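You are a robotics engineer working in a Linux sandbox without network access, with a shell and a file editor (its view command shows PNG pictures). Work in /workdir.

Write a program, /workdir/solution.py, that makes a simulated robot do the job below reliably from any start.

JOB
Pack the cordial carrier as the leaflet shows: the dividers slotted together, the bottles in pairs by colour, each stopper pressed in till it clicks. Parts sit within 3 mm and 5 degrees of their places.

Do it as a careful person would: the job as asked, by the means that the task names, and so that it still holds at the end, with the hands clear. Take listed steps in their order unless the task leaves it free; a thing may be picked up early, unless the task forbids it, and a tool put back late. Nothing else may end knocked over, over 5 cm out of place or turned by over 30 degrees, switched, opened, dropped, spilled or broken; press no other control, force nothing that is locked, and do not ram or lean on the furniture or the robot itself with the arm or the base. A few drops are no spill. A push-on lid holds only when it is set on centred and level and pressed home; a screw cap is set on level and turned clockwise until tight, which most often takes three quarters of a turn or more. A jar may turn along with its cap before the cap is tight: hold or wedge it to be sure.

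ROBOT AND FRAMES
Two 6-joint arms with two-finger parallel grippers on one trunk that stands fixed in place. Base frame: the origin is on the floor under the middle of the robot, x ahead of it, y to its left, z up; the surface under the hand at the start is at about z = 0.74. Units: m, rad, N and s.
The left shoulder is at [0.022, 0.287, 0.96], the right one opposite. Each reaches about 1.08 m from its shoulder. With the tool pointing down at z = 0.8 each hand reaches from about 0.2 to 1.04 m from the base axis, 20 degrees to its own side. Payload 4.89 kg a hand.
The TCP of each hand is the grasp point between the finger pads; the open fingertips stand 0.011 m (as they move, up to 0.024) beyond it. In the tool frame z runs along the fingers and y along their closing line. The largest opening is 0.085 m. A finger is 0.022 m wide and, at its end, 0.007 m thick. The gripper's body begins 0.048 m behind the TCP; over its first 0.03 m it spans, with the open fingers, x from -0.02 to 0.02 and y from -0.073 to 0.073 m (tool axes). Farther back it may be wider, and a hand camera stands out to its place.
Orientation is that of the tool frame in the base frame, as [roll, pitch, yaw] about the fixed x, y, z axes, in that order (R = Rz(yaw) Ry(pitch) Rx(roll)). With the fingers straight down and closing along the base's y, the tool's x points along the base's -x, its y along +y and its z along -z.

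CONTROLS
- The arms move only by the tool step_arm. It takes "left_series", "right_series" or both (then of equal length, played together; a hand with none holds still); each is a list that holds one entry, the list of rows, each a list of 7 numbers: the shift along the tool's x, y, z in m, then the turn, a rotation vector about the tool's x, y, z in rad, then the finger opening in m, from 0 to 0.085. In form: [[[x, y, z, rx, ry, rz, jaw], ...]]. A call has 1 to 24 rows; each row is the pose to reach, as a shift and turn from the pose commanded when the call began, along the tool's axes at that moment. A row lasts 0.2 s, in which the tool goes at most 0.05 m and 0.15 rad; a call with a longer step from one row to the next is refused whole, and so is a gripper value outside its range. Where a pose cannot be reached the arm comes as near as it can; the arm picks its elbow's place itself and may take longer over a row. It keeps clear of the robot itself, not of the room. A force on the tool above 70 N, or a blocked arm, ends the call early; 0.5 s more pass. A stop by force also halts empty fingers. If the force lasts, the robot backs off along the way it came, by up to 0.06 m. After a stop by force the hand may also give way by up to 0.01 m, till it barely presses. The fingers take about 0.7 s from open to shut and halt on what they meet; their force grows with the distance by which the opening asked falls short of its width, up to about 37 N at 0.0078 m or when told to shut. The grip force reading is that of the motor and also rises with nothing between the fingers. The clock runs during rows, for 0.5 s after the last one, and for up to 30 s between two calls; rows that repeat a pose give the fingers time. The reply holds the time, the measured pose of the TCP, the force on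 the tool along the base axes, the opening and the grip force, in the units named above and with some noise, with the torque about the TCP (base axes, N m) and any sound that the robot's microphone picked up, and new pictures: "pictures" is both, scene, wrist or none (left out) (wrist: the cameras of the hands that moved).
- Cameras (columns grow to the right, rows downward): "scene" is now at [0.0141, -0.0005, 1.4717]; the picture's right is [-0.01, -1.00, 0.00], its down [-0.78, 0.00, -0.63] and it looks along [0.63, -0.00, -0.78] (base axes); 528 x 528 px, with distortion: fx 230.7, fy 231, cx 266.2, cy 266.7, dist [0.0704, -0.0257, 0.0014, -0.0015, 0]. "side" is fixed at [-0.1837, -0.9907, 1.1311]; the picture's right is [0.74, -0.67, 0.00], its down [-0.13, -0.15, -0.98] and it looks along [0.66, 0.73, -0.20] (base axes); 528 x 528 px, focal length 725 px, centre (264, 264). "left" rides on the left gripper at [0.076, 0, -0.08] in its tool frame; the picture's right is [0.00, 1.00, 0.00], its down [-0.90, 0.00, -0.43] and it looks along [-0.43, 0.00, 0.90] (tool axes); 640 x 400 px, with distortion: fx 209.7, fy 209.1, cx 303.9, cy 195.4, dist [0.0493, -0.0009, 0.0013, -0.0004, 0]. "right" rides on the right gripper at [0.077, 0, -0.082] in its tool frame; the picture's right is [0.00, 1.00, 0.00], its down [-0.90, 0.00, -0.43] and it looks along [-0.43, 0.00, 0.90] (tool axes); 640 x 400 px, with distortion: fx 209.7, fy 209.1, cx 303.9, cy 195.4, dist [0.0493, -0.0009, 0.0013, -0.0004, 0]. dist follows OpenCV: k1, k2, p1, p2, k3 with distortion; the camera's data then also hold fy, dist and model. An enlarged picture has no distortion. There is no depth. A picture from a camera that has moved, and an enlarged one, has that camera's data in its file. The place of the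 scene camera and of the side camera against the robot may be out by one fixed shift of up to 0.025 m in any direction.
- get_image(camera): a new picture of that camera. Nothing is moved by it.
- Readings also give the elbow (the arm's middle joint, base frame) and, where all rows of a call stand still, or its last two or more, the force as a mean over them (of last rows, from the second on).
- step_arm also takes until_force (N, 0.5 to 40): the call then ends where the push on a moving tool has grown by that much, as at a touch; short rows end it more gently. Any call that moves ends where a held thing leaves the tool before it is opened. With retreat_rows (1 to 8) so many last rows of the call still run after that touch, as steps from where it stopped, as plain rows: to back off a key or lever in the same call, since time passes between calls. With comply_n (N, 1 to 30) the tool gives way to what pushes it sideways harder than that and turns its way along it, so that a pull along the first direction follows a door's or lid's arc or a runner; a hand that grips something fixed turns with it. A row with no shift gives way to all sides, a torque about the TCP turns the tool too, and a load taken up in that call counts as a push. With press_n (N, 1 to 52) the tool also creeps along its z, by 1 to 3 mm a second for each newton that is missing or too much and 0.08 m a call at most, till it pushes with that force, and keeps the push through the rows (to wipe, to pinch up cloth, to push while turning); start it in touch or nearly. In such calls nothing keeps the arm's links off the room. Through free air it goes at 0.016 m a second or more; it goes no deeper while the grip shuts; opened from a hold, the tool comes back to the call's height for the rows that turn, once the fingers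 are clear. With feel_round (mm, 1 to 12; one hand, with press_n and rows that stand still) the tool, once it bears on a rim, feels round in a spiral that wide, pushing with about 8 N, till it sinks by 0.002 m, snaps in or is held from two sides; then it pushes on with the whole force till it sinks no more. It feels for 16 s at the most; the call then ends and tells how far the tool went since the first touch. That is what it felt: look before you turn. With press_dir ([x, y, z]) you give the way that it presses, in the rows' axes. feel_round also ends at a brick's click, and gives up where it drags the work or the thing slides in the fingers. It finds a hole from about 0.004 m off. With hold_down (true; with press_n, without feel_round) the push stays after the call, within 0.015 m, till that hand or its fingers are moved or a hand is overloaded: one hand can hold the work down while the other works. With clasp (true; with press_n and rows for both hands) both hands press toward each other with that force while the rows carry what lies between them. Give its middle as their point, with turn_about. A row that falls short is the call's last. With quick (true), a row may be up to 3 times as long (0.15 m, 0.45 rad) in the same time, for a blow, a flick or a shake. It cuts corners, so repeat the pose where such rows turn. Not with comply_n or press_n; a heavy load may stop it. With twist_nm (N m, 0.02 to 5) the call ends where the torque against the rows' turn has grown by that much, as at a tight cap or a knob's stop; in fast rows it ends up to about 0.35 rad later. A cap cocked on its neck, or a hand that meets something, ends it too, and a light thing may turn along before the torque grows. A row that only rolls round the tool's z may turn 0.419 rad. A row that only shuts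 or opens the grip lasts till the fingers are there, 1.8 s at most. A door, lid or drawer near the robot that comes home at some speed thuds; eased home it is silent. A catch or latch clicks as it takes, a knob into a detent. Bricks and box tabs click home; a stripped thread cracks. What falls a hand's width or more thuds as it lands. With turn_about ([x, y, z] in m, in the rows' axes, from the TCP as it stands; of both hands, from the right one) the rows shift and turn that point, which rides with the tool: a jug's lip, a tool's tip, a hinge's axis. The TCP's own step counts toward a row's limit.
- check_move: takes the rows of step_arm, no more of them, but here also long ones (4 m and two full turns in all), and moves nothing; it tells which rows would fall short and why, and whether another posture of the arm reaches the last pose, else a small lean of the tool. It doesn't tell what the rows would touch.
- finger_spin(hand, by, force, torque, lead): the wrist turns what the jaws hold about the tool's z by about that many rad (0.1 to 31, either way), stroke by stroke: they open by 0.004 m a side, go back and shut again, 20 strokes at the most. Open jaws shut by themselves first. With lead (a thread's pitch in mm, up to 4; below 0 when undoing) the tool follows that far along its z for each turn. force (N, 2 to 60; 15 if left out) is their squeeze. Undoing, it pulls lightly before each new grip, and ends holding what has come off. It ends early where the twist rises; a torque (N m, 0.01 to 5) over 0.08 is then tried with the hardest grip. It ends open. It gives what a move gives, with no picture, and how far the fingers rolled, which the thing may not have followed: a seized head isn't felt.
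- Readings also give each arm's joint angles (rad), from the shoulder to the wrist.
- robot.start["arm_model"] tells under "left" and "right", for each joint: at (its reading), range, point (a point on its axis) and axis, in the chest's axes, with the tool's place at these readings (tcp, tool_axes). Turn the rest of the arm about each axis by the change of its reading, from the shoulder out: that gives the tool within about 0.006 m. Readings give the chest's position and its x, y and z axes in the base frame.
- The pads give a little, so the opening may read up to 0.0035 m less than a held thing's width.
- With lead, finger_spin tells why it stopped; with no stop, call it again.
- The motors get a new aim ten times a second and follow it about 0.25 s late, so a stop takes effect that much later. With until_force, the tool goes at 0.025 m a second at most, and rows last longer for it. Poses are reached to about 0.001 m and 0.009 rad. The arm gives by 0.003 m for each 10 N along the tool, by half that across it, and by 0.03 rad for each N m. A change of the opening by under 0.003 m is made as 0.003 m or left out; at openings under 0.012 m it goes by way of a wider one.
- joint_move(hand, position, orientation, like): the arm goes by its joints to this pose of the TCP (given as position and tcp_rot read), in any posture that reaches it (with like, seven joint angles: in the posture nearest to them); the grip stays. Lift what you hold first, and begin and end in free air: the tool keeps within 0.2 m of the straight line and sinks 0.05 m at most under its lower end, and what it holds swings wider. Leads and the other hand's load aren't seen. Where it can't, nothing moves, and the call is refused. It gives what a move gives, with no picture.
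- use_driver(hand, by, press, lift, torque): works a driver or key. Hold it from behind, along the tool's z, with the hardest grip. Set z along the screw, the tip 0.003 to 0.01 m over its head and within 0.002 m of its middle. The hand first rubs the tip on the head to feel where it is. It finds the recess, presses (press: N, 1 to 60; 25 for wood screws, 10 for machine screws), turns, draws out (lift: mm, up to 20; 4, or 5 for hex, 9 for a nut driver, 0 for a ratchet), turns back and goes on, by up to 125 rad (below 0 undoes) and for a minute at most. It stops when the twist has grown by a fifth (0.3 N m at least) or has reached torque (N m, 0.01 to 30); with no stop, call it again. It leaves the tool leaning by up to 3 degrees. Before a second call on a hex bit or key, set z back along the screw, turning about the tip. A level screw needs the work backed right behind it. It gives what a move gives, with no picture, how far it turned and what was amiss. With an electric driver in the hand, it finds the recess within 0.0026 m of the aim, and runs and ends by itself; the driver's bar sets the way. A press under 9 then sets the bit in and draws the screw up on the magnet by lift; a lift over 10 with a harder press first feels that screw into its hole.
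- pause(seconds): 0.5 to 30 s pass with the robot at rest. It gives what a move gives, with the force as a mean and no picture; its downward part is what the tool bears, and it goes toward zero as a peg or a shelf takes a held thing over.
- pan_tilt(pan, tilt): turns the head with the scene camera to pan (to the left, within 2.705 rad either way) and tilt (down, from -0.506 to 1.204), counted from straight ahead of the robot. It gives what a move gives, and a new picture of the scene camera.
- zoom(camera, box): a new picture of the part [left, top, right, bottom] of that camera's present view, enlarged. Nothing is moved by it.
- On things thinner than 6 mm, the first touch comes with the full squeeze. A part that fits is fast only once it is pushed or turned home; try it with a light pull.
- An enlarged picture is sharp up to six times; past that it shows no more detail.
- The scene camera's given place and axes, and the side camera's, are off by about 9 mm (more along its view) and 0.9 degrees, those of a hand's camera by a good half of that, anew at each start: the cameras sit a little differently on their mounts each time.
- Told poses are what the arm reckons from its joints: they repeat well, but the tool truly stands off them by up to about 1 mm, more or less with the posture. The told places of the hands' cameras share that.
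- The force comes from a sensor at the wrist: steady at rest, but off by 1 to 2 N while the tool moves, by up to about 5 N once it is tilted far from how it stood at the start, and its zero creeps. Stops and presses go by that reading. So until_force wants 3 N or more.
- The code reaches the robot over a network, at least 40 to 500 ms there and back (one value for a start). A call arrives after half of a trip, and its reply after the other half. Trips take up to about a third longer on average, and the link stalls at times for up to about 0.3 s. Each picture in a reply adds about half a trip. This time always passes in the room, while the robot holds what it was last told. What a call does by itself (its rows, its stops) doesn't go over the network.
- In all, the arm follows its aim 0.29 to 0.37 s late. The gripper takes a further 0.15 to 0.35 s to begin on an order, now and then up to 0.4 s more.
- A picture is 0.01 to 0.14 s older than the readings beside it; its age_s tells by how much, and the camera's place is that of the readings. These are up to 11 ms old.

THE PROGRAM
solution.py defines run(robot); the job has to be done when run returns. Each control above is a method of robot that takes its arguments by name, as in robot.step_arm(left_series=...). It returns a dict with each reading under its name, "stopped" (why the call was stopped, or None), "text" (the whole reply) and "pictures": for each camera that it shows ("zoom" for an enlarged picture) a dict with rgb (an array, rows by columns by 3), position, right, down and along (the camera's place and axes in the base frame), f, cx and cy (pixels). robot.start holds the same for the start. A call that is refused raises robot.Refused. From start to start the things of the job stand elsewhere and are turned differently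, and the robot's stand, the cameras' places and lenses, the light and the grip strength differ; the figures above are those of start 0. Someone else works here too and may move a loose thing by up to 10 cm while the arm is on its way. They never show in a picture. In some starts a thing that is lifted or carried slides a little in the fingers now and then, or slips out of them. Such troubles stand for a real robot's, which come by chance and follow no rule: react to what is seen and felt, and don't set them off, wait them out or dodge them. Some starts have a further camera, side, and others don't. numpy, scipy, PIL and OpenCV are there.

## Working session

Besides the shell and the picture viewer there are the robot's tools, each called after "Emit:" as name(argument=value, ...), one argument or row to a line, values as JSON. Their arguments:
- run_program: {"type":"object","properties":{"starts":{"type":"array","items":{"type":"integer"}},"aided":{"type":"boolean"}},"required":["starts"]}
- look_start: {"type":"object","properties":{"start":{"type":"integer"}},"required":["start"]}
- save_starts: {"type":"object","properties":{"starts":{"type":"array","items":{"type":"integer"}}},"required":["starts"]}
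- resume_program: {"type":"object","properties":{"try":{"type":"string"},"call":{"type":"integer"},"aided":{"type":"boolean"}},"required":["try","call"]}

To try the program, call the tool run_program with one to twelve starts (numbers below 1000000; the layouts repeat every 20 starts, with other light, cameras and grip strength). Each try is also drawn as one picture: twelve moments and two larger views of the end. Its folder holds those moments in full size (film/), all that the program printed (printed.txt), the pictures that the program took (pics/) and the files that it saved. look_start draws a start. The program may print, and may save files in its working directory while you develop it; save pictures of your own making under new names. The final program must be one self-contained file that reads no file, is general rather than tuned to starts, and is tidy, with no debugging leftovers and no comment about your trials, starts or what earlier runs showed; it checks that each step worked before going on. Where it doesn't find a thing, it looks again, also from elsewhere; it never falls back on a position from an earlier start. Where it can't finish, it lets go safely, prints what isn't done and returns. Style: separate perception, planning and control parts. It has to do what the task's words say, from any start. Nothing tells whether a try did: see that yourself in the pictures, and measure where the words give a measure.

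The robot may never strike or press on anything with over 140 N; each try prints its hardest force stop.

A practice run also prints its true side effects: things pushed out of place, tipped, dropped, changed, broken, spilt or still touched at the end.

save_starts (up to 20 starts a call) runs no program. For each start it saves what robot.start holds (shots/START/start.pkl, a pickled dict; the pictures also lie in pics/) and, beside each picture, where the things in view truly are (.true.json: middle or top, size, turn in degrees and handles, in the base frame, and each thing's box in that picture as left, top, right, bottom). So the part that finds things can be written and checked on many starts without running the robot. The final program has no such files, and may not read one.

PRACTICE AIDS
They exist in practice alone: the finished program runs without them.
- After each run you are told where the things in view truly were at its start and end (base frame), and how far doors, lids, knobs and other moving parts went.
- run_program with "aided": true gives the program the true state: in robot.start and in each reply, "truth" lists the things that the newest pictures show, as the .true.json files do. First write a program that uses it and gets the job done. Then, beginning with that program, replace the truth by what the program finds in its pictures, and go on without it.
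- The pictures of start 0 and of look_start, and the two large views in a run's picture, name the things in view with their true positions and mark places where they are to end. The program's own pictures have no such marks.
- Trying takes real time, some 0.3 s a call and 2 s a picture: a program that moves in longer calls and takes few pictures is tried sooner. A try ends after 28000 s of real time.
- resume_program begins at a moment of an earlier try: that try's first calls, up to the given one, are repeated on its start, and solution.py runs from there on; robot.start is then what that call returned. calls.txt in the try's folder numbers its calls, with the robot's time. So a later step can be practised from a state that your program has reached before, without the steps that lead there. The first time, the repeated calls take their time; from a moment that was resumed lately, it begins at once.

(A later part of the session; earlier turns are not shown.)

```bash
cd /workdir && cat src/d_planning.py
```

```text
# ------------------------------------------------------------------ planning

BACK_OFF = 45 * MM      # distance along the fingers from which a grasp is begun
HOVER = 28 * MM         # height of a carried thing over the first thing that it could meet
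LEAST_ROOM = 1.2 * MM
LEAST_SLACK = 7 * MM    # how much of its stretch the arm keeps in reserve
STEEPEST = 56 * DEG     # lean of the hand
TOPPLING = 105 * DEG    # tilt from which a stopper that stood on its head falls onto its side
LAST_RESORT = 40        # cost of a move that may bring a thing no nearer to its seat
CEILING = TABLE_HEIGHT + 0.11   # things up to this height are allowed for everywhere, as they may have been moved


class Linkage:
    """The build of one arm, read from its model: where its links lie for a pose of the hand."""

    def __init__(self, model, chest):
        points, tcp = transform(chest, model["point"]), transform(chest, model["tcp"])
        axes = np.array(model["axis"]) @ chest[:3, :3].T
        self.shoulder = np.r_[points[0, :2], points[1, 2]]
        self.stretch = sum(length(np.cross(points[b] - points[a], axes[1])) for a, b in ((1, 3), (3, 4)))
        self.offset = (points[5] - points[0]) @ axes[1]
        self.wrist = abs((points[6] - points[5]) @ axes[5])
        self.tool = abs((tcp - points[5]) @ axes[6])
        self.spin_limit = model["range"][6][1]

    def solve(self, hands):
        """The bearing of the arm, its spare stretch, the spin of its last joint and its wrist's points."""
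        up = hands[..., :3, 2]
        wrist = hands[..., :3, 3] + self.tool * up
        out = (wrist - self.shoulder)[..., :2]
        bearing = np.arctan2(out[..., 1], out[..., 0]) - np.arcsin(np.clip(self.offset / length(out), -1, 1))
        across = frame(yaw=bearing)[..., :3, 1]
        ahead = unit(np.cross(across, up))
        knuckle = wrist - self.wrist * ahead
        hub = knuckle - self.offset * across
        spin = np.arctan2(-(ahead * hands[..., :3, 1]).sum(-1), (ahead * hands[..., :3, 0]).sum(-1))
        forearm = hub + 0.12 * unit(self.shoulder + (0, 0, 0.1) - hub)
        slack = self.stretch - length(hub - self.shoulder)
        return bearing, slack, spin, np.stack([wrist, knuckle, hub, forearm], -2)

    def strain(self, hands, reserve=1.0):
        """How awkward each pose is for the arm; infinite where it lacks this share of the usual reserves."""
        bearing, slack, spin, _ = self.solve(hands)
        inward = -bearing * np.sign(self.shoulder[1])
        possible = ((slack > reserve * LEAST_SLACK) & (slack < 0.57 - reserve * 0.02)
                    & (abs(spin) < self.spin_limit - reserve * 0.3) & (inward < (55 - reserve * 5) * DEG))
        strain = np.maximum(0.035 - slack, 0) / 0.02 + (spin / 2.5) ** 2 + np.maximum(inward - 0.4, 0) * 3
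        return np.where(possible, strain, np.inf)

    def coordinates(self, hand):
        """Position, yaw, pitch and roll of a pose, with the yaw counted the way the wrist can turn."""
        yaw, pitch, roll = angles(hand)
        bearing = self.solve(hand)[0]
        return np.r_[hand[:3, 3], bearing + wrap(yaw - bearing), pitch, roll]

    def draw_in(self, hands):
        """The poses, each drawn toward the shoulder as far as it takes to reach it."""
        for _ in range(4):
            bearing, slack, _, _ = self.solve(hands)
            hands = shifted(hands, np.minimum(slack - LEAST_SLACK, 0)[..., None] * frame(yaw=bearing)[..., :3, 0])
        return hands


def hand_balls(opening):
    """Balls (x, y, z, radius) that cover the hand and its camera, in the hand's frame."""
    face, tip = opening / 2 / MM, -fingertip(opening) / MM
    finger = [(x, face + y, tip + z, 0) for x in (-11, -5.5, 0, 5.5, 11)
              for y, z in ((0, 0), (7, 0), (0, 7), (7.5, 7), (0, 14), (9, 14), (0, 22), (15, 22), (0, 32))]
    finger += [(x, face + 11 + share * (42 - face), tip + 36 + share * (32 - tip), 11 + 9 * share)
               for x in (-4, 4) for share in (0, 0.25, 0.5, 0.75, 1)]
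    body = [(0, -20, 68, 22), (0, 20, 68, 22), (0, 0, 105, 42), (0, 0, 140, 42), (0, 0, 180, 48),
            (-80, 0, 100, 27), (-52, 0, 115, 22), *((46, y, z, 19) for y in (-10, 10) for z in (88, 112))]
    return np.vstack([finger, np.array(finger) * (1, -1, 1, 1), body]) * MM


def load_balls(kind, hold):
    """Points all over a held thing, as balls in the hand's frame."""
    spans = zip(kind.corners.min(0), kind.corners.max(0))
    points = grid(*(np.linspace(low, high, 2 + int((high - low) / 0.02)) for low, high in spans))
    points = points[np.min([solid.distance(points) for solid in kind.bulk], 0) < 0.1 * MM]
    points = transform(hold, np.r_[kind.corners, points])
    return np.c_[points, np.zeros(len(points))]


def clearance(centres, radii, solids, limit=0.04):
    """The least gap between each set of balls and the solids, up to a limit."""
    flat, radii = centres.reshape(-1, 3), np.broadcast_to(radii, centres.shape[:-1]).ravel()
    low, high = flat - (radii + limit)[:, None], flat + (radii + limit)[:, None]
    gaps = np.full(len(flat), limit)
    for solid, pose in solids:
        corners = transform(pose, solid.corners)
        near = np.flatnonzero(low[:, 2] < corners[:, 2].max())
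        near = near[((high[near] > corners.min(0)) & (low[near] < corners.max(0))).all(1)]
        gaps[near] = np.minimum(gaps[near], solid.distance(transform(inverse(pose), flat[near])) - radii[near])
    return gaps.reshape(centres.shape[:-1]).min(-1)


def room(linkage, hands, balls, solids, limit=0.04):
    """The least gap between the solids and the hand with its wrist, at each pose."""
    centres = np.concatenate([transform(hands, balls[:, :3]), linkage.solve(hands)[3]], -2)
    return clearance(centres, np.r_[balls[:, 3], 0.065, 0.065, 0.065, 0.055], solids, limit)


def between(start, end):
    """An even number of poses, close together, from one set of coordinates up to another."""
    count = 2 * int(np.ceil(max(length(end[:3] - start[:3]) / 0.032, length(end[3:] - start[3:]) / 0.125)))
    steps = start + np.linspace(0, 1, count + 1)[1:, None] * (end - start)
    return frame(steps[:, :3], *steps[:, 3:].T)


def plan_route(linkage, start, goal, balls, solids):
    """Up, across and down: the legs of the lowest way with good room, else of the roomiest; or None."""
    first, last = linkage.coordinates(start), linkage.coordinates(goal)
    needed = min(LEAST_ROOM, room(linkage, np.array([start, goal]), balls, solids).min() - MM)
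    best, best_room = None, -np.inf
    for height in max(first[2], last[2]) + np.arange(0, 0.24, 0.015):
        corners = [first, np.r_[first[:2], height, first[3:]], np.r_[last[:2], height, last[3:]], last]
        legs = [linkage.draw_in(between(a, b)) for a, b in zip(corners, corners[1:])]
        poses = np.concatenate([start[None], *legs, goal[None]])
        if np.isinf(linkage.strain(poses[1:], reserve=0.3)).any():
            continue
        gaps = room(linkage, poses, balls, solids)
        headroom = (transform(poses, balls[:, :3])[..., 2] - balls[:, 3]).min(1) - CEILING
        crossing = np.minimum(gaps, headroom)[len(legs[0]):len(legs[0]) + len(legs[1]) + 1].min()
        if gaps.min() >= needed and crossing > best_room + MM:
            best, best_room = legs, crossing
            if crossing >= HOVER + 5 * MM:
                break
    return best


def kept_low(linkage, start, goal, legs, balls, solids):
    """A route whose crossing is only as high as what lies under it, so that nothing can fall far from the hand."""
    up, across, down = legs
    if not len(across):
        return legs
    lowered = np.array([raised(across, -sink) for sink in np.arange(0, 0.2, 0.01)])
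    roomy = (room(linkage, lowered, balls, solids) > HOVER + 5 * MM) & np.isfinite(linkage.strain(lowered, 0.3))
    lowest = lowered[np.maximum(np.cumprod(roomy, 0).sum(0) - 1, 0), np.arange(len(across)), 2, 3]
    lowest[[0, -1]] = np.maximum(lowest[[0, -1]], (start[2, 3], goal[2, 3]))
    steps = np.arange(len(across))
    across = across.copy()
    across[:, 2, 3] = (lowest - 0.012 * abs(steps[:, None] - steps)).max(1)
    return up[up[:, 2, 3] <= across[0, 2, 3]], across, down[down[:, 2, 3] <= across[-1, 2, 3] + 0.1 * MM]


def plan_views(linkage, target, distance, ray, yaw, pitch):
    """Poses of the hand from which its camera sees a target along about this ray, best first."""
    choices = grid(range(-180, 180, 15), range(-32, 25, 8), (3, 10, 17), range(-20, 21, 10))
    yaws, pitches, ahead, aside = choices.T * DEG
    hands = frame(yaw=yaws, pitch=pitches)
    rays = (hands[:, :3, :3] @ unit(np.c_[np.tan(ahead), np.tan(aside), -np.ones_like(ahead)])[..., None])[..., 0]
    hands = shifted(hands, target - distance * rays - transform(hands, HAND_CAMERA))
    cost = (length(rays - unit(np.array(ray, float))) / (5 * DEG) + abs(wrap(yaws - yaw)) / (30 * DEG)
            + (abs(pitches - pitch) + abs(ahead - 10 * DEG) + abs(aside) / 2) / (15 * DEG) + linkage.strain(hands))
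    order = np.argsort(cost)[:30]
    return hands[order[np.isfinite(cost[order])]]


@dataclass(eq=False)
class Grasp:
    pose: np.ndarray    # of the hand, in the thing's frame
    width: float
    cost: float
    doubt: float = 3.5 * MM     # by how much the width may turn out otherwise

    def slide(self, load):
        """How far the middle of a held thing is from where this grasp should have it."""
        return length(transform(self.pose, load.middle) - load.kind.middle)


def pinch(height, lean, depth, width, cost=0.0, aside=0):
    """A grasp whose fingertips reach depth past the point at this height on a thing's axis."""
    pose = frame((0, 0, height * MM), pitch=lean * DEG)
    return Grasp(pose @ frame((aside * MM, 0, fingertip(width * MM) - depth * MM)), width * MM, cost)


def stopper_grasps():
    """Grasps of the head from all leans, best with much of it on the pads and its side to the camera."""
    side = np.outer(np.linspace(14, 26, 13) * MM, (0, 0, 1))
    grasps = []
    for lean, depth, aside in grid(range(-150, 151, 10), (3.5, 6, 9), (-5, 0, 5)):
        grasp = pinch(20, lean, depth, 25, aside=aside)
        x, _, z = transform(inverse(grasp.pose), side).T
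        missed = np.sum((abs(x) > 11 * MM) | (z < -fingertip(grasp.width)))
        end_on = unit(transform(grasp.pose, HAND_CAMERA) - STOPPER.middle)[2] > np.cos(24 * DEG)
        if missed <= 5:
            grasps.append(replace(grasp, cost=0.15 * missed + 0.08 * abs(aside) + 3 * end_on))
    return grasps


def overhead_grasps(thing):
    """Grasps from straight above that close on a small thing from any side, however it lies."""
    grasps = []
    for yaw, aside, height in grid(range(0, 360, 15), (-6, 0, 6), (3, 5, 7)):
        axes = frame(thing.middle, yaw * DEG)
        corners = transform(inverse(axes) @ thing.pose, thing.kind.corners)
        low, high = corners.min(0), corners.max(0)
        width = round(high[1] - low[1], 3)
        hand = axes @ frame((aside * MM, low[1] + width / 2, low[2] + height * MM + fingertip(width)))
        grasps.append(Grasp(inverse(thing.pose) @ hand, width, 0.1 * (abs(aside) + height), 12 * MM))
    return grasps


BOTTLE_GRASPS = ([pinch(115, lean, 18, 23.6) for lean in range(-24, 25, 8)]
                 + [pinch(52, sign * lean, 12, 46, 1) for lean in range(35, 91, 5) for sign in (-1, 1)])
GRASPS = {SHORT: [pinch(52, lean, 11, 6) for lean in range(-20, 21, 10)],
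          HANDLE: [pinch(126, lean, 22, 6) for lean in range(-20, 21, 10)],
          STOPPER: stopper_grasps(), **dict.fromkeys(BOTTLES, BOTTLE_GRASPS)}


@dataclass(eq=False)
class Transfer:
    """One arm's way to take a thing from where it rests to a seat or to a spot on the mat."""
    side: str
    thing: Thing
    grasp: Grasp
    opening: float
    start: np.ndarray   # the thing's pose, turned about its axis to suit the grasp
    goal: np.ndarray
    cost: float
    seat: Seat = None


def turns(kind, pose):
    """The poses with a level y axis in which a thing is the same to look at and to hold."""
    free = kind.round and abs(np.sin(tilt(pose))) < 0.1
    return pose @ frame(yaw=np.arange(0, 360, 15 if free else 180) * DEG)


def backed_off(hands):
    return hands @ frame((0, 0, BACK_OFF))


def hover_shift(seat):
    """From where a thing is to be put to where it is first brought."""
    return np.array([0, 0, HOVER + seat.depth]) + seat.standoff if seat else np.array([0, 0, HOVER])


def lift_height(thing, solids):
    """How far a thing has to rise to be free of what it stands in."""
    points = load_balls(thing.kind, thing.pose)[:, :3]
    rises = np.arange(20, 150, 10) * MM
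    gaps = clearance(points + np.outer(rises, (0, 0, 1))[:, None], 0, solids)
    return rises[np.argmax(gaps >= min(4 * MM, gaps.max()))]


def pose_costs(linkage, hands, above, grasps, gap, solids):
    """What it costs to hold each grasp (rows) in each pose (columns); infinite where it cannot be done."""
    costs = (linkage.strain(hands) + linkage.strain(backed_off(hands)) + linkage.strain(shifted(hands, above))) / 2
    costs = np.where(tilt(hands) <= STEEPEST, costs + (tilt(hands) / (25 * DEG)) ** 2, np.inf)
    for width in {grasp.width for grasp in grasps}:
        tried = np.isfinite(costs) & np.array([grasp.width == width for grasp in grasps])[:, None]
        if tried.any():
            balls = hand_balls(width + 2 * gap)
            gaps = np.minimum(room(linkage, hands[tried], balls, solids, 8 * MM),
                              room(linkage, hands[tried] @ frame((0, 0, 20 * MM)), balls, solids, 8 * MM))
            costs[tried] += np.where(gaps > LEAST_ROOM, (8 * MM - gaps) / (4 * MM), np.inf)
    return costs


def snag_costs(hands, snags):
    """What it costs to take poses like those in which the fingers have been blocked."""
    return sum(5 * np.exp(-2 * (((hands - snag) * (1, 1, 1, 20)) ** 2).sum((-1, -2))) for snag in snags)


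def plan_transfer(linkages, world, thing, goals, seat=None, extra=0.0, choice=None):
    """The cheapest way to bring a thing to one of the goals, each with its extra cost; or None."""
    kind, solids = thing.kind, world.solids(without=thing)
    starts, lift = turns(kind, thing.pose), np.array([0, 0, lift_height(thing, solids)])
    options = []
    for (side, linkage), (gap, gap_cost) in itertools.product(linkages.items(), ((7 * MM, 0), (3.5 * MM, 1.2))):
        grasps = [grasp for grasp in choice or GRASPS[kind] if tilt(goals @ grasp.pose).min() <= STEEPEST]
        holds = np.array([grasp.pose for grasp in grasps])[:, None]
        hands = starts @ holds
        taking = pose_costs(linkage, hands, lift, grasps, gap, solids) + snag_costs(hands, world.snags)
        taking += np.array([grasp.cost for grasp in grasps])[:, None] + gap_cost + 3 * (side != world.side_of(thing))
        for chosen in np.array_split(np.argsort(taking.min(1)), range(8, len(grasps), 8)):
            chosen = chosen[np.isfinite(taking[chosen]).any(1)]
            if not len(chosen):
                break
            putting = extra + pose_costs(linkage, goals @ holds[chosen], hover_shift(seat),
                                         [grasps[g] for g in chosen], gap, solids)
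            spins = [linkage.solve(poses @ holds[chosen])[2] for poses in (starts, goals)]
            costs = taking[chosen][..., None] + putting[:, None] + 0.4 * abs(spins[0][..., None] - spins[1][:, None])
            for g, cost in zip(chosen, costs):
                s, e = np.unravel_index(cost.argmin(), cost.shape)
                if np.isfinite(cost[s, e]):
                    options.append(Transfer(side, thing, grasps[g], grasps[g].width + 2 * gap,
                                            starts[s], goals[e], cost[s, e], seat))
            if np.isfinite(costs).any():
                break
    for option in sorted(options, key=lambda option: option.cost)[:12]:
        hold = option.grasp.pose
        balls = np.r_[hand_balls(option.grasp.width), load_balls(kind, inverse(hold))]
        if plan_route(linkages[option.side], shifted(option.start @ hold, lift),
                      shifted(option.goal @ hold, hover_shift(seat)), balls, solids) is not None:
            return option
    return None


def free_spots(world, thing, count=7):
    """Open spots on the mat, well apart, with a cost that grows with their distance from the carrier."""
    spots = transform(world.mat.pose, grid(np.arange(-110, 71, 20), np.arange(-340, 341, 20), [0]) * MM)
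    others = [solid for solid in world.solids(without=thing) if solid[0] not in (MAT_BULK, TABLE)]
    gaps = clearance(spots[:, None] + np.outer((5, 30), (0, 0, MM)), 0, others, 0.1)
    costs = (0.1 - gaps) / 0.025 + length(spots - thing.middle) / 0.3 + length(spots - world.carrier.middle) / 0.3
    usable = (gaps > thing.kind.corners[:, 0].max() + 15 * MM) & (length((spots - thing.middle)[:, :2]) > 0.05)
    chosen = []
    for index in np.argsort(costs):
        if usable[index] and len(chosen) < count and all(length(spots[index] - spots[k]) > 0.07 for k in chosen):
            chosen.append(index)
    return spots[chosen], costs[chosen]


def righting_costs(linkage, kind, poses, solids):
    """What it would cost to take a thing that lies in each of the poses so that it can be stood up."""
    grasps = [grasp for grasp in GRASPS[kind] if 90 * DEG - STEEPEST <= tilt(grasp.pose) <= STEEPEST]
    holds = np.array([grasp.pose for grasp in grasps])[:, None]
    return np.min([pose_costs(linkage, poses @ frame(yaw=flip) @ holds, hover_shift(None), grasps, 7 * MM, solids)
                   for flip in (0, np.pi)], (0, 1))


def laid_out(kind, poses, spots):
    """The poses, moved so that the thing rests on each of the spots in turn."""
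    offsets = transform(poses, kind.middle)
    offsets[:, 2] = transform(poses, kind.corners)[..., 2].min(1)
    return np.concatenate([shifted(poses, spot - offsets) for spot in spots])


def plan_detour(linkages, world, thing):
    """A way to set a thing down on the mat, nearer to upright or at least easier to take; or None.

    The cost includes that of standing the thing up from where it is put.
    """
    spots, costs = free_spots(world, thing)
    if not len(spots):
        return None
    kind, lean, headings = thing.kind, tilt(thing.pose), np.arange(0, 360, 15) * DEG
    linkage, solids = linkages[world.side_of(thing)], world.solids(without=thing)
    extra = np.repeat(costs, len(headings))

    def laid_over(pitch):
        poses = frame(yaw=headings[::2], pitch=pitch)
        return laid_out(kind, np.concatenate([poses, poses @ frame(yaw=np.pi)]), spots)

    plan = None
    if lean < 135 * DEG:
        plan = plan_transfer(linkages, world, thing, laid_out(kind, frame(yaw=headings), spots), extra=extra)
    if not plan and lean > 30 * DEG:
        lying = laid_over(90 * DEG)
        goals = raised(laid_over(TOPPLING), 3 * MM) if lean > 135 * DEG else lying
        plan = plan_transfer(linkages, world, thing, goals, extra=extra + righting_costs(linkage, kind, lying, solids))
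    if not plan and kind is STOPPER:
        goals = laid_out(kind, frame(yaw=headings) @ thing.pose, spots)
        extra = extra + np.minimum(righting_costs(linkage, kind, goals, solids), LAST_RESORT)
        plan = plan_transfer(linkages, world, thing, goals, extra=extra, choice=overhead_grasps(thing))
    return plan


def plan_step(linkages, world, seat):
    """The next transfer toward filling a seat: straight there if any thing allows it; or None."""
    things = [thing for thing in world.loose if thing.kind is seat.kind]
    goals = turns(seat.kind, world.place_of(seat))
    plans = [plan_transfer(linkages, world, thing, goals, seat) for thing in things]
    if not any(plans) and seat.kind.round:
        plans = [plan_detour(linkages, world, thing) for thing in things]
    return min(filter(None, plans), key=lambda plan: plan.cost, default=None)


def plan_return(linkage, hand, balls, load, world, home):
    """Where to put a held thing back: where it came from if there is a way, else on an open spot; or None."""
    spots, _ = free_spots(world, Thing(load.kind, home))
    poses = frame(yaw=np.array([0, 45, -45, 90, -90]) * DEG) @ home
    for pose in (home, *(laid_out(load.kind, poses, spots) if len(spots) else ())):
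        if plan_route(linkage, hand, shifted(pose, hover_shift(None)) @ inverse(load.pose), balls, world.solids()):
            return pose
    return None


def plan_showing(linkage, hand, balls, solids):
    """A pose, straight over or at this one, in which a held board shows its face to the head."""
    rises, yaws = grid((0, 0.02, 0.04), np.arange(-90, 91, 15) * DEG).T
    hands = shifted(frame(yaw=yaws) @ shifted(hand, -hand[:3, 3]), hand[:3, 3] + np.outer(rises, (0, 0, 1)))
    facing = abs(hands[:, :2, 1] @ unit(hand[:2, 3]))
    costs = linkage.strain(hands) / 2 + 8 * np.maximum(0.85 - facing, 0) + abs(yaws) / 2 + 20 * rises
    costs[room(linkage, hands, balls, solids) < 15 * MM] = np.inf
    return hands[costs.argmin()] if np.isfinite(costs.min()) else hand


def plan_press(linkage, hand, top, solids):
    """A pose, near the hand's, in which the shut fingertips bear on the middle of a stopper's top."""
    yaw = angles(hand)[0]
    yaws, pitches = (grid(range(-90, 91, 15), range(-24, 25, 4)) * DEG).T
    hands = frame(yaw=yaw + yaws, pitch=pitches)
    edges = np.c_[np.clip(pitches / (8 * DEG), -1, 1) * 11 * MM, 0 * pitches, -fingertip(0) + 0 * pitches]
    hands = shifted(hands, top - (hands[:, :3, :3] @ edges[..., None])[..., 0])
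    costs = linkage.strain(raised(hands, 25 * MM)) + abs(pitches) / (6 * DEG) + abs(yaws) / (60 * DEG)
    costs[room(linkage, raised(hands, -2 * MM), hand_balls(0), solids) < 3 * MM] = np.inf
    return hands[costs.argmin()] if np.isfinite(costs.min()) else None
```

```bash
cd /workdir && cmp solution.py dev/final_v2.py && grep -nE "truth|open\(|pickle|import time|trial|start [0-9]|TODO|debug" solution.py; awk 'length>120' solution.py | wc -l; python -m pyflakes solution.py 2>&1 | head; wc -l solution.py
```

```text
0
python3.13: No module named pyflakes
1893 solution.py
```

Emit:
run_program(
  starts=[202,204,212,213,214,215,216,217,218,219],
)

```text
start 202: the program ran to its end; ended at 1208 s after 716 calls; force stops 0; side effects: none; picture: runs/030_start202/film.png
truly, at the start (base frame, m): short divider middle [0.69, -0.2, 0.782], turned 0.0 degrees; short divider middle [0.69, -0.26, 0.782], turned 0.0 degrees; handle divider middle [0.825, -0.28, 0.818], turned -90.0 degrees; elderflower gift bottle middle [0.671, 0.318, 0.81], turned -69.0 degrees; elderflower gift bottle middle [0.645, 0.134, 0.81], turned -99.0 degrees; rosehip gift bottle middle [0.66, 0.205, 0.81], turned -90.0 degrees; rosehip gift bottle middle [0.735, 0.215, 0.81], turned -47.0 degrees; sloe gift bottle middle [0.77, 0.29, 0.81], turned -90.0 degrees; sloe gift bottle middle [0.77, 0.12, 0.81], turned -90.0 degrees; cork stopper middle [0.563, -0.427, 0.754], turned -65.0 degrees; cork stopper middle [0.641, -0.305, 0.765], turned 149.0 degrees; cork stopper middle [0.696, -0.493, 0.754], turned 124.0 degrees; cork stopper middle [0.69, -0.341, 0.769], turned -90.0 degrees; cork stopper middle [0.797, -0.396, 0.763], turned 88.0 degrees; cork stopper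 middle [0.748, -0.341, 0.769], turned -90.0 degrees; bottle carrier middle [0.72, -0.045, 0.786], turned -90.0 degrees
truly, at the end (base frame, m): short divider middle [0.721, -0.018, 0.79], turned 0.0 degrees; short divider middle [0.721, -0.074, 0.79], turned 0.0 degrees; handle divider middle [0.72, -0.046, 0.826], turned -90.0 degrees; elderflower gift bottle middle [0.748, 0.011, 0.818], turned -86.0 degrees; elderflower gift bottle middle [0.692, 0.011, 0.818], turned -112.0 degrees; rosehip gift bottle middle [0.691, -0.046, 0.818], turned -106.0 degrees; rosehip gift bottle middle [0.749, -0.045, 0.818], turned -68.0 degrees; sloe gift bottle middle [0.692, -0.103, 0.818], turned -119.0 degrees; sloe gift bottle middle [0.749, -0.102, 0.818], turned -103.0 degrees; cork stopper middle [0.692, -0.103, 0.877], turned 20.0 degrees; cork stopper middle [0.748, 0.011, 0.877], turned 105.0 degrees; cork stopper middle [0.691, -0.046, 0.877], turned -47.0 degrees; cork stopper middle [0.749, -0.045, 0.877], turned -61.0 degrees; cork stopper middle [0.692, 0.011, 0.877], turned 124.0 degrees; cork stopper middle [0.749, -0.102, 0.877], turned -75.0 degrees
The carrier is packed.

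start 204: the program ran to its end; ended at 1069 s after 607 calls; force stops 0; side effects: none; picture: runs/030_start204/film.png
truly, at the start (base frame, m): short divider middle [0.59, -0.25, 0.782], turned 0.0 degrees; short divider middle [0.59, -0.31, 0.782], turned 0.0 degrees; handle divider middle [0.725, -0.33, 0.818], turned -90.0 degrees; elderflower gift bottle middle [0.578, 0.297, 0.81], turned -58.0 degrees; elderflower gift bottle middle [0.56, 0.07, 0.81], turned -90.0 degrees; rosehip gift bottle middle [0.56, 0.155, 0.81], turned -90.0 degrees; rosehip gift bottle middle [0.654, 0.198, 0.81], turned 30.0 degrees; sloe gift bottle middle [0.666, 0.38, 0.763], turned -179.0 degrees; sloe gift bottle middle [0.683, 0.105, 0.81], turned -45.0 degrees; cork stopper middle [0.455, -0.447, 0.754], turned -180.0 degrees; cork stopper middle [0.498, -0.347, 0.765], turned -101.0 degrees; cork stopper middle [0.583, -0.491, 0.765], turned 165.0 degrees; cork stopper middle [0.627, -0.349, 0.765], turned 65.0 degrees; cork stopper middle [0.642, -0.504, 0.754], turned 26.0 degrees; cork stopper middle [0.686, -0.392, 0.765], turned -139.0 degrees; bottle carrier middle [0.62, -0.095, 0.786], turned -90.0 degrees
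truly, at the end (base frame, m): short divider middle [0.621, -0.068, 0.79], turned 0.0 degrees; short divider middle [0.621, -0.124, 0.79], turned 0.0 degrees; handle divider middle [0.621, -0.096, 0.826], turned -90.0 degrees; elderflower gift bottle middle [0.649, -0.04, 0.818], turned -89.0 degrees; elderflower gift bottle middle [0.594, -0.038, 0.818], turned -102.0 degrees; rosehip gift bottle middle [0.648, -0.096, 0.818], turned -104.0 degrees; rosehip gift bottle middle [0.592, -0.094, 0.818], turned 14.0 degrees; sloe gift bottle middle [0.593, -0.153, 0.818], turned 36.0 degrees; sloe gift bottle middle [0.648, -0.151, 0.818], turned -55.0 degrees; cork stopper middle [0.649, -0.04, 0.877], turned -133.0 degrees; cork stopper middle [0.648, -0.096, 0.877], turned -73.0 degrees; cork stopper middle [0.594, -0.038, 0.877], turned -136.0 degrees; cork stopper middle [0.593, -0.153, 0.877], turned 158.0 degrees; cork stopper middle [0.592, -0.094, 0.877], turned 72.0 degrees; cork stopper middle [0.648, -0.151, 0.877], turned -155.0 degrees
The carrier is packed.

start 212: the program ran to its end; ended at 989 s after 599 calls; force stops 0; side effects: none; picture: runs/030_start212/film.png
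truly, at the start (base frame, m): short divider middle [0.74, -0.2, 0.782], turned 0.0 degrees; short divider middle [0.74, -0.26, 0.782], turned 0.0 degrees; handle divider middle [0.875, -0.28, 0.818], turned -90.0 degrees; elderflower gift bottle middle [0.685, 0.321, 0.81], turned 58.0 degrees; elderflower gift bottle middle [0.69, 0.124, 0.81], turned 8.0 degrees; rosehip gift bottle middle [0.697, 0.22, 0.81], turned -60.0 degrees; rosehip gift bottle middle [0.788, 0.213, 0.81], turned 166.0 degrees; sloe gift bottle middle [0.821, 0.427, 0.763], turned 1.0 degrees; sloe gift bottle middle [0.8, 0.098, 0.81], turned 139.0 degrees; cork stopper middle [0.709, -0.443, 0.765], turned 28.0 degrees; cork stopper middle [0.619, -0.383, 0.754], turned -143.0 degrees; cork stopper middle [0.74, -0.399, 0.769], turned -90.0 degrees; cork stopper middle [0.74, -0.341, 0.769], turned -90.0 degrees; cork stopper middle [0.827, -0.454, 0.754], turned 111.0 degrees; cork stopper middle [0.829, -0.338, 0.765], turned 3.0 degrees; bottle carrier middle [0.77, -0.045, 0.786], turned -90.0 degrees
truly, at the end (base frame, m): short divider middle [0.772, -0.017, 0.79], turned 0.0 degrees; short divider middle [0.772, -0.073, 0.79], turned 0.0 degrees; handle divider middle [0.772, -0.045, 0.826], turned -90.0 degrees; elderflower gift bottle middle [0.743, 0.011, 0.818], turned 28.0 degrees; elderflower gift bottle middle [0.799, 0.012, 0.818], turned 8.0 degrees; rosehip gift bottle middle [0.799, -0.044, 0.818], turned -77.0 degrees; rosehip gift bottle middle [0.743, -0.045, 0.818], turned 153.0 degrees; sloe gift bottle middle [0.744, -0.102, 0.818], turned -127.0 degrees; sloe gift bottle middle [0.799, -0.101, 0.818], turned 122.0 degrees; cork stopper middle [0.799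, -0.044, 0.877], turned 90.0 degrees; cork stopper middle [0.799, 0.012, 0.877], turned -130.0 degrees; cork stopper middle [0.744, -0.102, 0.877], turned -73.0 degrees; cork stopper middle [0.743, -0.045, 0.877], turned -60.0 degrees; cork stopper middle [0.799, -0.101, 0.877], turned 142.0 degrees; cork stopper middle [0.743, 0.011, 0.877], turned 3.0 degrees
The carrier is packed.

start 213: the program ran to its end; ended at 1209 s after 671 calls; force stops 0; side effects: none; picture: runs/030_start213/film.png
truly, at the start (base frame, m): short divider middle [0.64, -0.15, 0.782], turned 0.0 degrees; short divider middle [0.64, -0.21, 0.782], turned 0.0 degrees; handle divider middle [0.775, -0.23, 0.818], turned -90.0 degrees; elderflower gift bottle middle [0.585, 0.372, 0.81], turned 67.0 degrees; elderflower gift bottle middle [0.594, 0.168, 0.81], turned 132.0 degrees; rosehip gift bottle middle [0.6, 0.273, 0.81], turned 89.0 degrees; rosehip gift bottle middle [0.692, 0.235, 0.81], turned 18.0 degrees; sloe gift bottle middle [0.748, 0.354, 0.81], turned 119.0 degrees; sloe gift bottle middle [0.688, 0.134, 0.81], turned 11.0 degrees; cork stopper middle [0.522, -0.317, 0.754], turned -4.0 degrees; cork stopper middle [0.52, -0.269, 0.752], turned 87.0 degrees; cork stopper middle [0.64, -0.349, 0.769], turned -90.0 degrees; cork stopper middle [0.64, -0.291, 0.769], turned -90.0 degrees; cork stopper middle [0.709, -0.39, 0.765], turned -150.0 degrees; cork stopper middle [0.698, -0.291, 0.769], turned -90.0 degrees; bottle carrier middle [0.67, 0.005, 0.786], turned -90.0 degrees
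truly, at the end (base frame, m): short divider middle [0.669, 0.034, 0.79], turned 0.0 degrees; short divider middle [0.67, -0.022, 0.79], turned 0.0 degrees; handle divider middle [0.669, 0.006, 0.826], turned -90.0 degrees; elderflower gift bottle middle [0.698, 0.064, 0.818], turned 39.0 degrees; elderflower gift bottle middle [0.641, 0.062, 0.818], turned 132.0 degrees; rosehip gift bottle middle [0.642, 0.005, 0.818], turned 73.0 degrees; rosehip gift bottle middle [0.698, 0.008, 0.818], turned 4.0 degrees; sloe gift bottle middle [0.698, -0.05, 0.818], turned 93.0 degrees; sloe gift bottle middle [0.643, -0.052, 0.818], turned -5.0 degrees; cork stopper middle [0.698, 0.064, 0.877], turned 24.0 degrees; cork stopper middle [0.643, -0.052, 0.877], turned -46.0 degrees; cork stopper middle [0.642, 0.005, 0.877], turned -64.0 degrees; cork stopper middle [0.641, 0.062, 0.877], turned -62.0 degrees; cork stopper middle [0.698, 0.008, 0.877], turned -90.0 degrees; cork stopper middle [0.698, -0.05, 0.877], turned -79.0 degrees
The carrier is packed.

start 214: the program ran to its end; ended at 1672 s after 829 calls; force stops 0; side effects: none; picture: runs/030_start214/film.png
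truly, at the start (base frame, m): short divider middle [0.79, -0.15, 0.782], turned 0.0 degrees; short divider middle [0.79, -0.21, 0.782], turned 0.0 degrees; handle divider middle [0.925, -0.23, 0.818], turned -90.0 degrees; elderflower gift bottle middle [0.76, 0.34, 0.81], turned -90.0 degrees; elderflower gift bottle middle [0.76, 0.17, 0.81], turned -90.0 degrees; rosehip gift bottle middle [0.76, 0.255, 0.81], turned -90.0 degrees; rosehip gift bottle middle [0.87, 0.255, 0.81], turned -90.0 degrees; sloe gift bottle middle [0.888, 0.323, 0.81], turned -135.0 degrees; sloe gift bottle middle [0.87, 0.17, 0.81], turned -90.0 degrees; cork stopper middle [0.671, -0.398, 0.754], turned 97.0 degrees; cork stopper middle [0.67, -0.293, 0.754], turned -124.0 degrees; cork stopper middle [0.805, -0.441, 0.752], turned -173.0 degrees; cork stopper middle [0.79, -0.291, 0.769], turned -90.0 degrees; cork stopper middle [0.868, -0.421, 0.751], turned 27.0 degrees; cork stopper middle [0.848, -0.291, 0.769], turned -90.0 degrees; bottle carrier middle [0.82, 0.005, 0.786], turned -90.0 degrees
truly, at the end (base frame, m): short divider middle [0.763, 0.03, 0.79], turned -12.0 degrees; short divider middle [0.752, -0.025, 0.79], turned -12.0 degrees; handle divider middle [0.757, 0.002, 0.826], turned -102.0 degrees; elderflower gift bottle middle [0.742, 0.063, 0.818], turned -130.0 degrees; elderflower gift bottle middle [0.797, 0.051, 0.818], turned -103.0 degrees; rosehip gift bottle middle [0.786, -0.005, 0.818], turned -118.0 degrees; rosehip gift bottle middle [0.73, 0.008, 0.818], turned -123.0 degrees; sloe gift bottle middle [0.773, -0.057, 0.818], turned -160.0 degrees; sloe gift bottle middle [0.718, -0.048, 0.818], turned -101.0 degrees; cork stopper middle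 [0.786, -0.005, 0.877], turned 100.0 degrees; cork stopper middle [0.797, 0.051, 0.877], turned -96.0 degrees; cork stopper middle [0.718, -0.048, 0.877], turned 134.0 degrees; cork stopper middle [0.742, 0.063, 0.877], turned -73.0 degrees; cork stopper middle [0.73, 0.008, 0.877], turned 143.0 degrees; cork stopper middle [0.773, -0.057, 0.877], turned -70.0 degrees
far red bottle: its place is not to be seen
stopper of the far yellow bottle: the stopper is no longer where it was
The carrier is packed.

start 215: the program ran to its end; ended at 1025 s after 587 calls; force stops 0; side effects: none; picture: runs/030_start215/film.png
truly, at the start (base frame, m): short divider middle [0.74, -0.15, 0.782], turned 0.0 degrees; short divider middle [0.74, -0.21, 0.782], turned 0.0 degrees; handle divider middle [0.875, -0.23, 0.818], turned -90.0 degrees; elderflower gift bottle middle [0.693, 0.371, 0.81], turned -115.0 degrees; elderflower gift bottle middle [0.699, 0.18, 0.81], turned 49.0 degrees; rosehip gift bottle middle [0.71, 0.255, 0.81], turned -90.0 degrees; rosehip gift bottle middle [0.82, 0.255, 0.81], turned -90.0 degrees; sloe gift bottle middle [0.797, 0.329, 0.81], turned 134.0 degrees; sloe gift bottle middle [0.8, 0.185, 0.81], turned -86.0 degrees; cork stopper middle [0.583, -0.359, 0.754], turned -66.0 degrees; cork stopper middle [0.616, -0.269, 0.754], turned -62.0 degrees; cork stopper middle [0.74, -0.349, 0.769], turned -90.0 degrees; cork stopper middle [0.743, -0.244, 0.763], turned 178.0 degrees; cork stopper middle [0.781, -0.415, 0.752], turned 179.0 degrees; cork stopper middle [0.798, -0.291, 0.769], turned -90.0 degrees; bottle carrier middle [0.77, 0.005, 0.786], turned -90.0 degrees
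truly, at the end (base frame, m): short divider middle [0.772, 0.034, 0.79], turned 0.0 degrees; short divider middle [0.772, -0.023, 0.79], turned 0.0 degrees; handle divider middle [0.772, 0.006, 0.826], turned -90.0 degrees; elderflower gift bottle middle [0.742, 0.061, 0.818], turned -145.0 degrees; elderflower gift bottle middle [0.8, 0.063, 0.818], turned 46.0 degrees; rosehip gift bottle middle [0.743, 0.004, 0.818], turned -104.0 degrees; rosehip gift bottle middle [0.798, 0.004, 0.818], turned -107.0 degrees; sloe gift bottle middle [0.798, -0.05, 0.818], turned 106.0 degrees; sloe gift bottle middle [0.743, -0.052, 0.818], turned -105.0 degrees; cork stopper middle [0.798, 0.004, 0.877], turned -34.0 degrees; cork stopper middle [0.8, 0.063, 0.877], turned -31.0 degrees; cork stopper middle [0.742, 0.061, 0.877], turned -59.0 degrees; cork stopper middle [0.743, 0.004, 0.877], turned 154.0 degrees; cork stopper middle [0.743, -0.052, 0.877], turned -85.0 degrees; cork stopper middle [0.798, -0.05, 0.877], turned -74.0 degrees
The carrier is packed.

start 216: the program ran to its end; ended at 1030 s after 608 calls; force stops 0; side effects: none; picture: runs/030_start216/film.png
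truly, at the start (base frame, m): short divider middle [0.69, -0.15, 0.782], turned 0.0 degrees; short divider middle [0.69, -0.21, 0.782], turned 0.0 degrees; handle divider middle [0.825, -0.23, 0.818], turned -90.0 degrees; elderflower gift bottle middle [0.66, 0.34, 0.81], turned -90.0 degrees; elderflower gift bottle middle [0.66, 0.17, 0.81], turned -90.0 degrees; rosehip gift bottle middle [0.645, 0.254, 0.81], turned -45.0 degrees; rosehip gift bottle middle [0.742, 0.241, 0.81], turned 81.0 degrees; sloe gift bottle middle [0.805, 0.323, 0.81], turned 19.0 degrees; sloe gift bottle middle [0.746, 0.17, 0.81], turned 96.0 degrees; cork stopper middle [0.56, -0.35, 0.754], turned 165.0 degrees; cork stopper middle [0.565, -0.29, 0.754], turned -166.0 degrees; cork stopper middle [0.69, -0.349, 0.769], turned -90.0 degrees; cork stopper middle [0.69, -0.291, 0.769], turned -90.0 degrees; cork stopper middle [0.792, -0.352, 0.765], turned -40.0 degrees; cork stopper middle [0.748, -0.291, 0.769], turned -90.0 degrees; bottle carrier middle [0.72, 0.005, 0.786], turned -90.0 degrees
truly, at the end (base frame, m): short divider middle [0.72, 0.032, 0.79], turned 0.0 degrees; short divider middle [0.72, -0.024, 0.79], turned 0.0 degrees; handle divider middle [0.719, 0.004, 0.826], turned -90.0 degrees; elderflower gift bottle middle [0.748, 0.06, 0.818], turned -107.0 degrees; elderflower gift bottle middle [0.691, 0.061, 0.818], turned -101.0 degrees; rosehip gift bottle middle [0.692, 0.005, 0.818], turned -60.0 degrees; rosehip gift bottle middle [0.748, 0.004, 0.818], turned 64.0 degrees; sloe gift bottle middle [0.748, -0.051, 0.818], turned -11.0 degrees; sloe gift bottle middle [0.692, -0.051, 0.818], turned 85.0 degrees; cork stopper middle [0.748, 0.06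, 0.877], turned -165.0 degrees; cork stopper middle [0.748, -0.051, 0.877], turned 179.0 degrees; cork stopper middle [0.691, 0.061, 0.877], turned -60.0 degrees; cork stopper middle [0.692, 0.005, 0.877], turned -61.0 degrees; cork stopper middle [0.748, 0.004, 0.877], turned -22.0 degrees; cork stopper middle [0.692, -0.051, 0.877], turned -76.0 degrees
The carrier is packed.

start 217: the program ran to its end; ended at 1044 s after 641 calls; force stops 0; side effects: none; picture: runs/030_start217/film.png
truly, at the start (base frame, m): short divider middle [0.69, -0.15, 0.782], turned 0.0 degrees; short divider middle [0.69, -0.21, 0.782], turned 0.0 degrees; handle divider middle [0.825, -0.23, 0.818], turned -90.0 degrees; elderflower gift bottle middle [0.66, 0.34, 0.81], turned -90.0 degrees; elderflower gift bottle middle [0.66, 0.17, 0.81], turned -90.0 degrees; rosehip gift bottle middle [0.66, 0.255, 0.81], turned -90.0 degrees; rosehip gift bottle middle [0.753, 0.275, 0.81], turned 73.0 degrees; sloe gift bottle middle [0.803, 0.387, 0.81], turned -162.0 degrees; sloe gift bottle middle [0.748, 0.144, 0.81], turned -70.0 degrees; cork stopper middle [0.646, -0.386, 0.765], turned -142.0 degrees; cork stopper middle [0.557, -0.329, 0.754], turned -60.0 degrees; cork stopper middle [0.69, -0.349, 0.769], turned -90.0 degrees; cork stopper middle [0.69, -0.291, 0.769], turned -90.0 degrees; cork stopper middle [0.752, -0.379, 0.765], turned 129.0 degrees; cork stopper middle [0.751, -0.26, 0.765], turned 110.0 degrees; bottle carrier middle [0.72, 0.005, 0.786], turned -90.0 degrees
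truly, at the end (base frame, m): short divider middle [0.721, 0.034, 0.79], turned 1.0 degrees; short divider middle [0.722, -0.021, 0.79], turned 1.0 degrees; handle divider middle [0.721, 0.006, 0.826], turned -89.0 degrees; elderflower gift bottle middle [0.748, 0.063, 0.818], turned -104.0 degrees; elderflower gift bottle middle [0.692, 0.06, 0.818], turned -100.0 degrees; rosehip gift bottle middle [0.748, 0.007, 0.818], turned -102.0 degrees; rosehip gift bottle middle [0.692, 0.006, 0.818], turned 47.0 degrees; sloe gift bottle middle [0.75, -0.049, 0.818], turned 166.0 degrees; sloe gift bottle middle [0.694, -0.052, 0.818], turned -85.0 degrees; cork stopper middle [0.748, 0.007, 0.877], turned -79.0 degrees; cork stopper middle [0.748, 0.063, 0.877], turned -29.0 degrees; cork stopper middle [0.692, 0.006, 0.877], turned -58.0 degrees; cork stopper middle [0.692, 0.06, 0.877], turned -69.0 degrees; cork stopper middle [0.75, -0.049, 0.877], turned -157.0 degrees; cork stopper middle [0.694, -0.052, 0.877], turned 37.0 degrees
The carrier is packed.

start 218: the program ran to its end; ended at 1240 s after 661 calls; force stops 0; side effects: none; picture: runs/030_start218/film.png
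truly, at the start (base frame, m): short divider middle [0.59, -0.05, 0.782], turned 0.0 degrees; short divider middle [0.59, -0.11, 0.782], turned 0.0 degrees; handle divider middle [0.725, -0.13, 0.818], turned -90.0 degrees; elderflower gift bottle middle [0.541, 0.571, 0.763], turned 0.0 degrees; elderflower gift bottle middle [0.539, 0.268, 0.81], turned 127.0 degrees; rosehip gift bottle middle [0.56, 0.355, 0.81], turned -90.0 degrees; rosehip gift bottle middle [0.7, 0.342, 0.81], turned 9.0 degrees; sloe gift bottle middle [0.64, 0.436, 0.81], turned -120.0 degrees; sloe gift bottle middle [0.698, 0.272, 0.81], turned -118.0 degrees; cork stopper middle [0.472, -0.305, 0.754], turned -108.0 degrees; cork stopper middle [0.475, -0.168, 0.751], turned 74.0 degrees; cork stopper middle [0.59, -0.249, 0.769], turned -90.0 degrees; cork stopper middle [0.59, -0.191, 0.769], turned -90.0 degrees; cork stopper middle [0.658, -0.304, 0.754], turned -68.0 degrees; cork stopper middle [0.657, -0.144, 0.763], turned -7.0 degrees; bottle carrier middle [0.62, 0.105, 0.786], turned -90.0 degrees
truly, at the end (base frame, m): short divider middle [0.622, 0.131, 0.79], turned 0.0 degrees; short divider middle [0.622, 0.076, 0.79], turned 0.0 degrees; handle divider middle [0.622, 0.103, 0.826], turned -90.0 degrees; elderflower gift bottle middle [0.592, 0.16, 0.818], turned -101.0 degrees; elderflower gift bottle middle [0.649, 0.161, 0.818], turned 112.0 degrees; rosehip gift bottle middle [0.649, 0.104, 0.818], turned -118.0 degrees; rosehip gift bottle middle [0.593, 0.105, 0.818], turned -5.0 degrees; sloe gift bottle middle [0.649, 0.047, 0.818], turned -160.0 degrees; sloe gift bottle middle [0.593, 0.048, 0.818], turned -134.0 degrees; cork stopper middle [0.649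, 0.161, 0.877], turned -79.0 degrees; cork stopper middle [0.593, 0.048, 0.877], turned -63.0 degrees; cork stopper middle [0.592, 0.16, 0.877], turned -56.0 degrees; cork stopper middle [0.649, 0.047, 0.877], turned -78.0 degrees; cork stopper middle [0.649, 0.104, 0.877], turned -38.0 degrees; cork stopper middle [0.593, 0.105, 0.877], turned -141.0 degrees
The carrier is packed.

start 219: the program ran to its end; ended at 1075 s after 631 calls; force stops 0; side effects: none; picture: runs/030_start219/film.png
truly, at the start (base frame, m): short divider middle [0.79, -0.15, 0.782], turned 0.0 degrees; short divider middle [0.79, -0.21, 0.782], turned 0.0 degrees; handle divider middle [0.925, -0.23, 0.818], turned -90.0 degrees; elderflower gift bottle middle [0.775, 0.473, 0.763], turned -179.0 degrees; elderflower gift bottle middle [0.744, 0.192, 0.81], turned -4.0 degrees; rosehip gift bottle middle [0.76, 0.255, 0.81], turned -90.0 degrees; rosehip gift bottle middle [0.87, 0.255, 0.81], turned -90.0 degrees; sloe gift bottle middle [0.87, 0.34, 0.81], turned -90.0 degrees; sloe gift bottle middle [0.87, 0.17, 0.81], turned -90.0 degrees; cork stopper middle [0.699, -0.324, 0.765], turned 158.0 degrees; cork stopper middle [0.669, -0.249, 0.754], turned -30.0 degrees; cork stopper middle [0.799, -0.39, 0.765], turned 95.0 degrees; cork stopper middle [0.79, -0.291, 0.769], turned -90.0 degrees; cork stopper middle [0.848, -0.349, 0.769], turned -90.0 degrees; cork stopper middle [0.848, -0.291, 0.769], turned -90.0 degrees; bottle carrier middle [0.82, 0.005, 0.786], turned -90.0 degrees
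truly, at the end (base frame, m): short divider middle [0.82, 0.032, 0.79], turned 0.0 degrees; short divider middle [0.82, -0.024, 0.79], turned 0.0 degrees; handle divider middle [0.82, 0.004, 0.826], turned -90.0 degrees; elderflower gift bottle middle [0.792, 0.061, 0.818], turned 128.0 degrees; elderflower gift bottle middle [0.848, 0.061, 0.818], turned -5.0 degrees; rosehip gift bottle middle [0.847, 0.005, 0.818], turned -106.0 degrees; rosehip gift bottle middle [0.793, 0.006, 0.818], turned -106.0 degrees; sloe gift bottle middle [0.791, -0.052, 0.818], turned -120.0 degrees; sloe gift bottle middle [0.848, -0.051, 0.818], turned -106.0 degrees; cork stopper middle [0.847, -0.051, 0.877], turned 158.0 degrees; cork stopper middle [0.848, 0.061, 0.877], turned 0.0 degrees; cork stopper middle [0.847, 0.005, 0.877], turned 172.0 degrees; cork stopper middle [0.792, 0.061, 0.877], turned -63.0 degrees; cork stopper middle [0.793, 0.006, 0.877], turned -75.0 degrees; cork stopper middle [0.791, -0.052, 0.877], turned -76.0 degrees
The carrier is packed.
```

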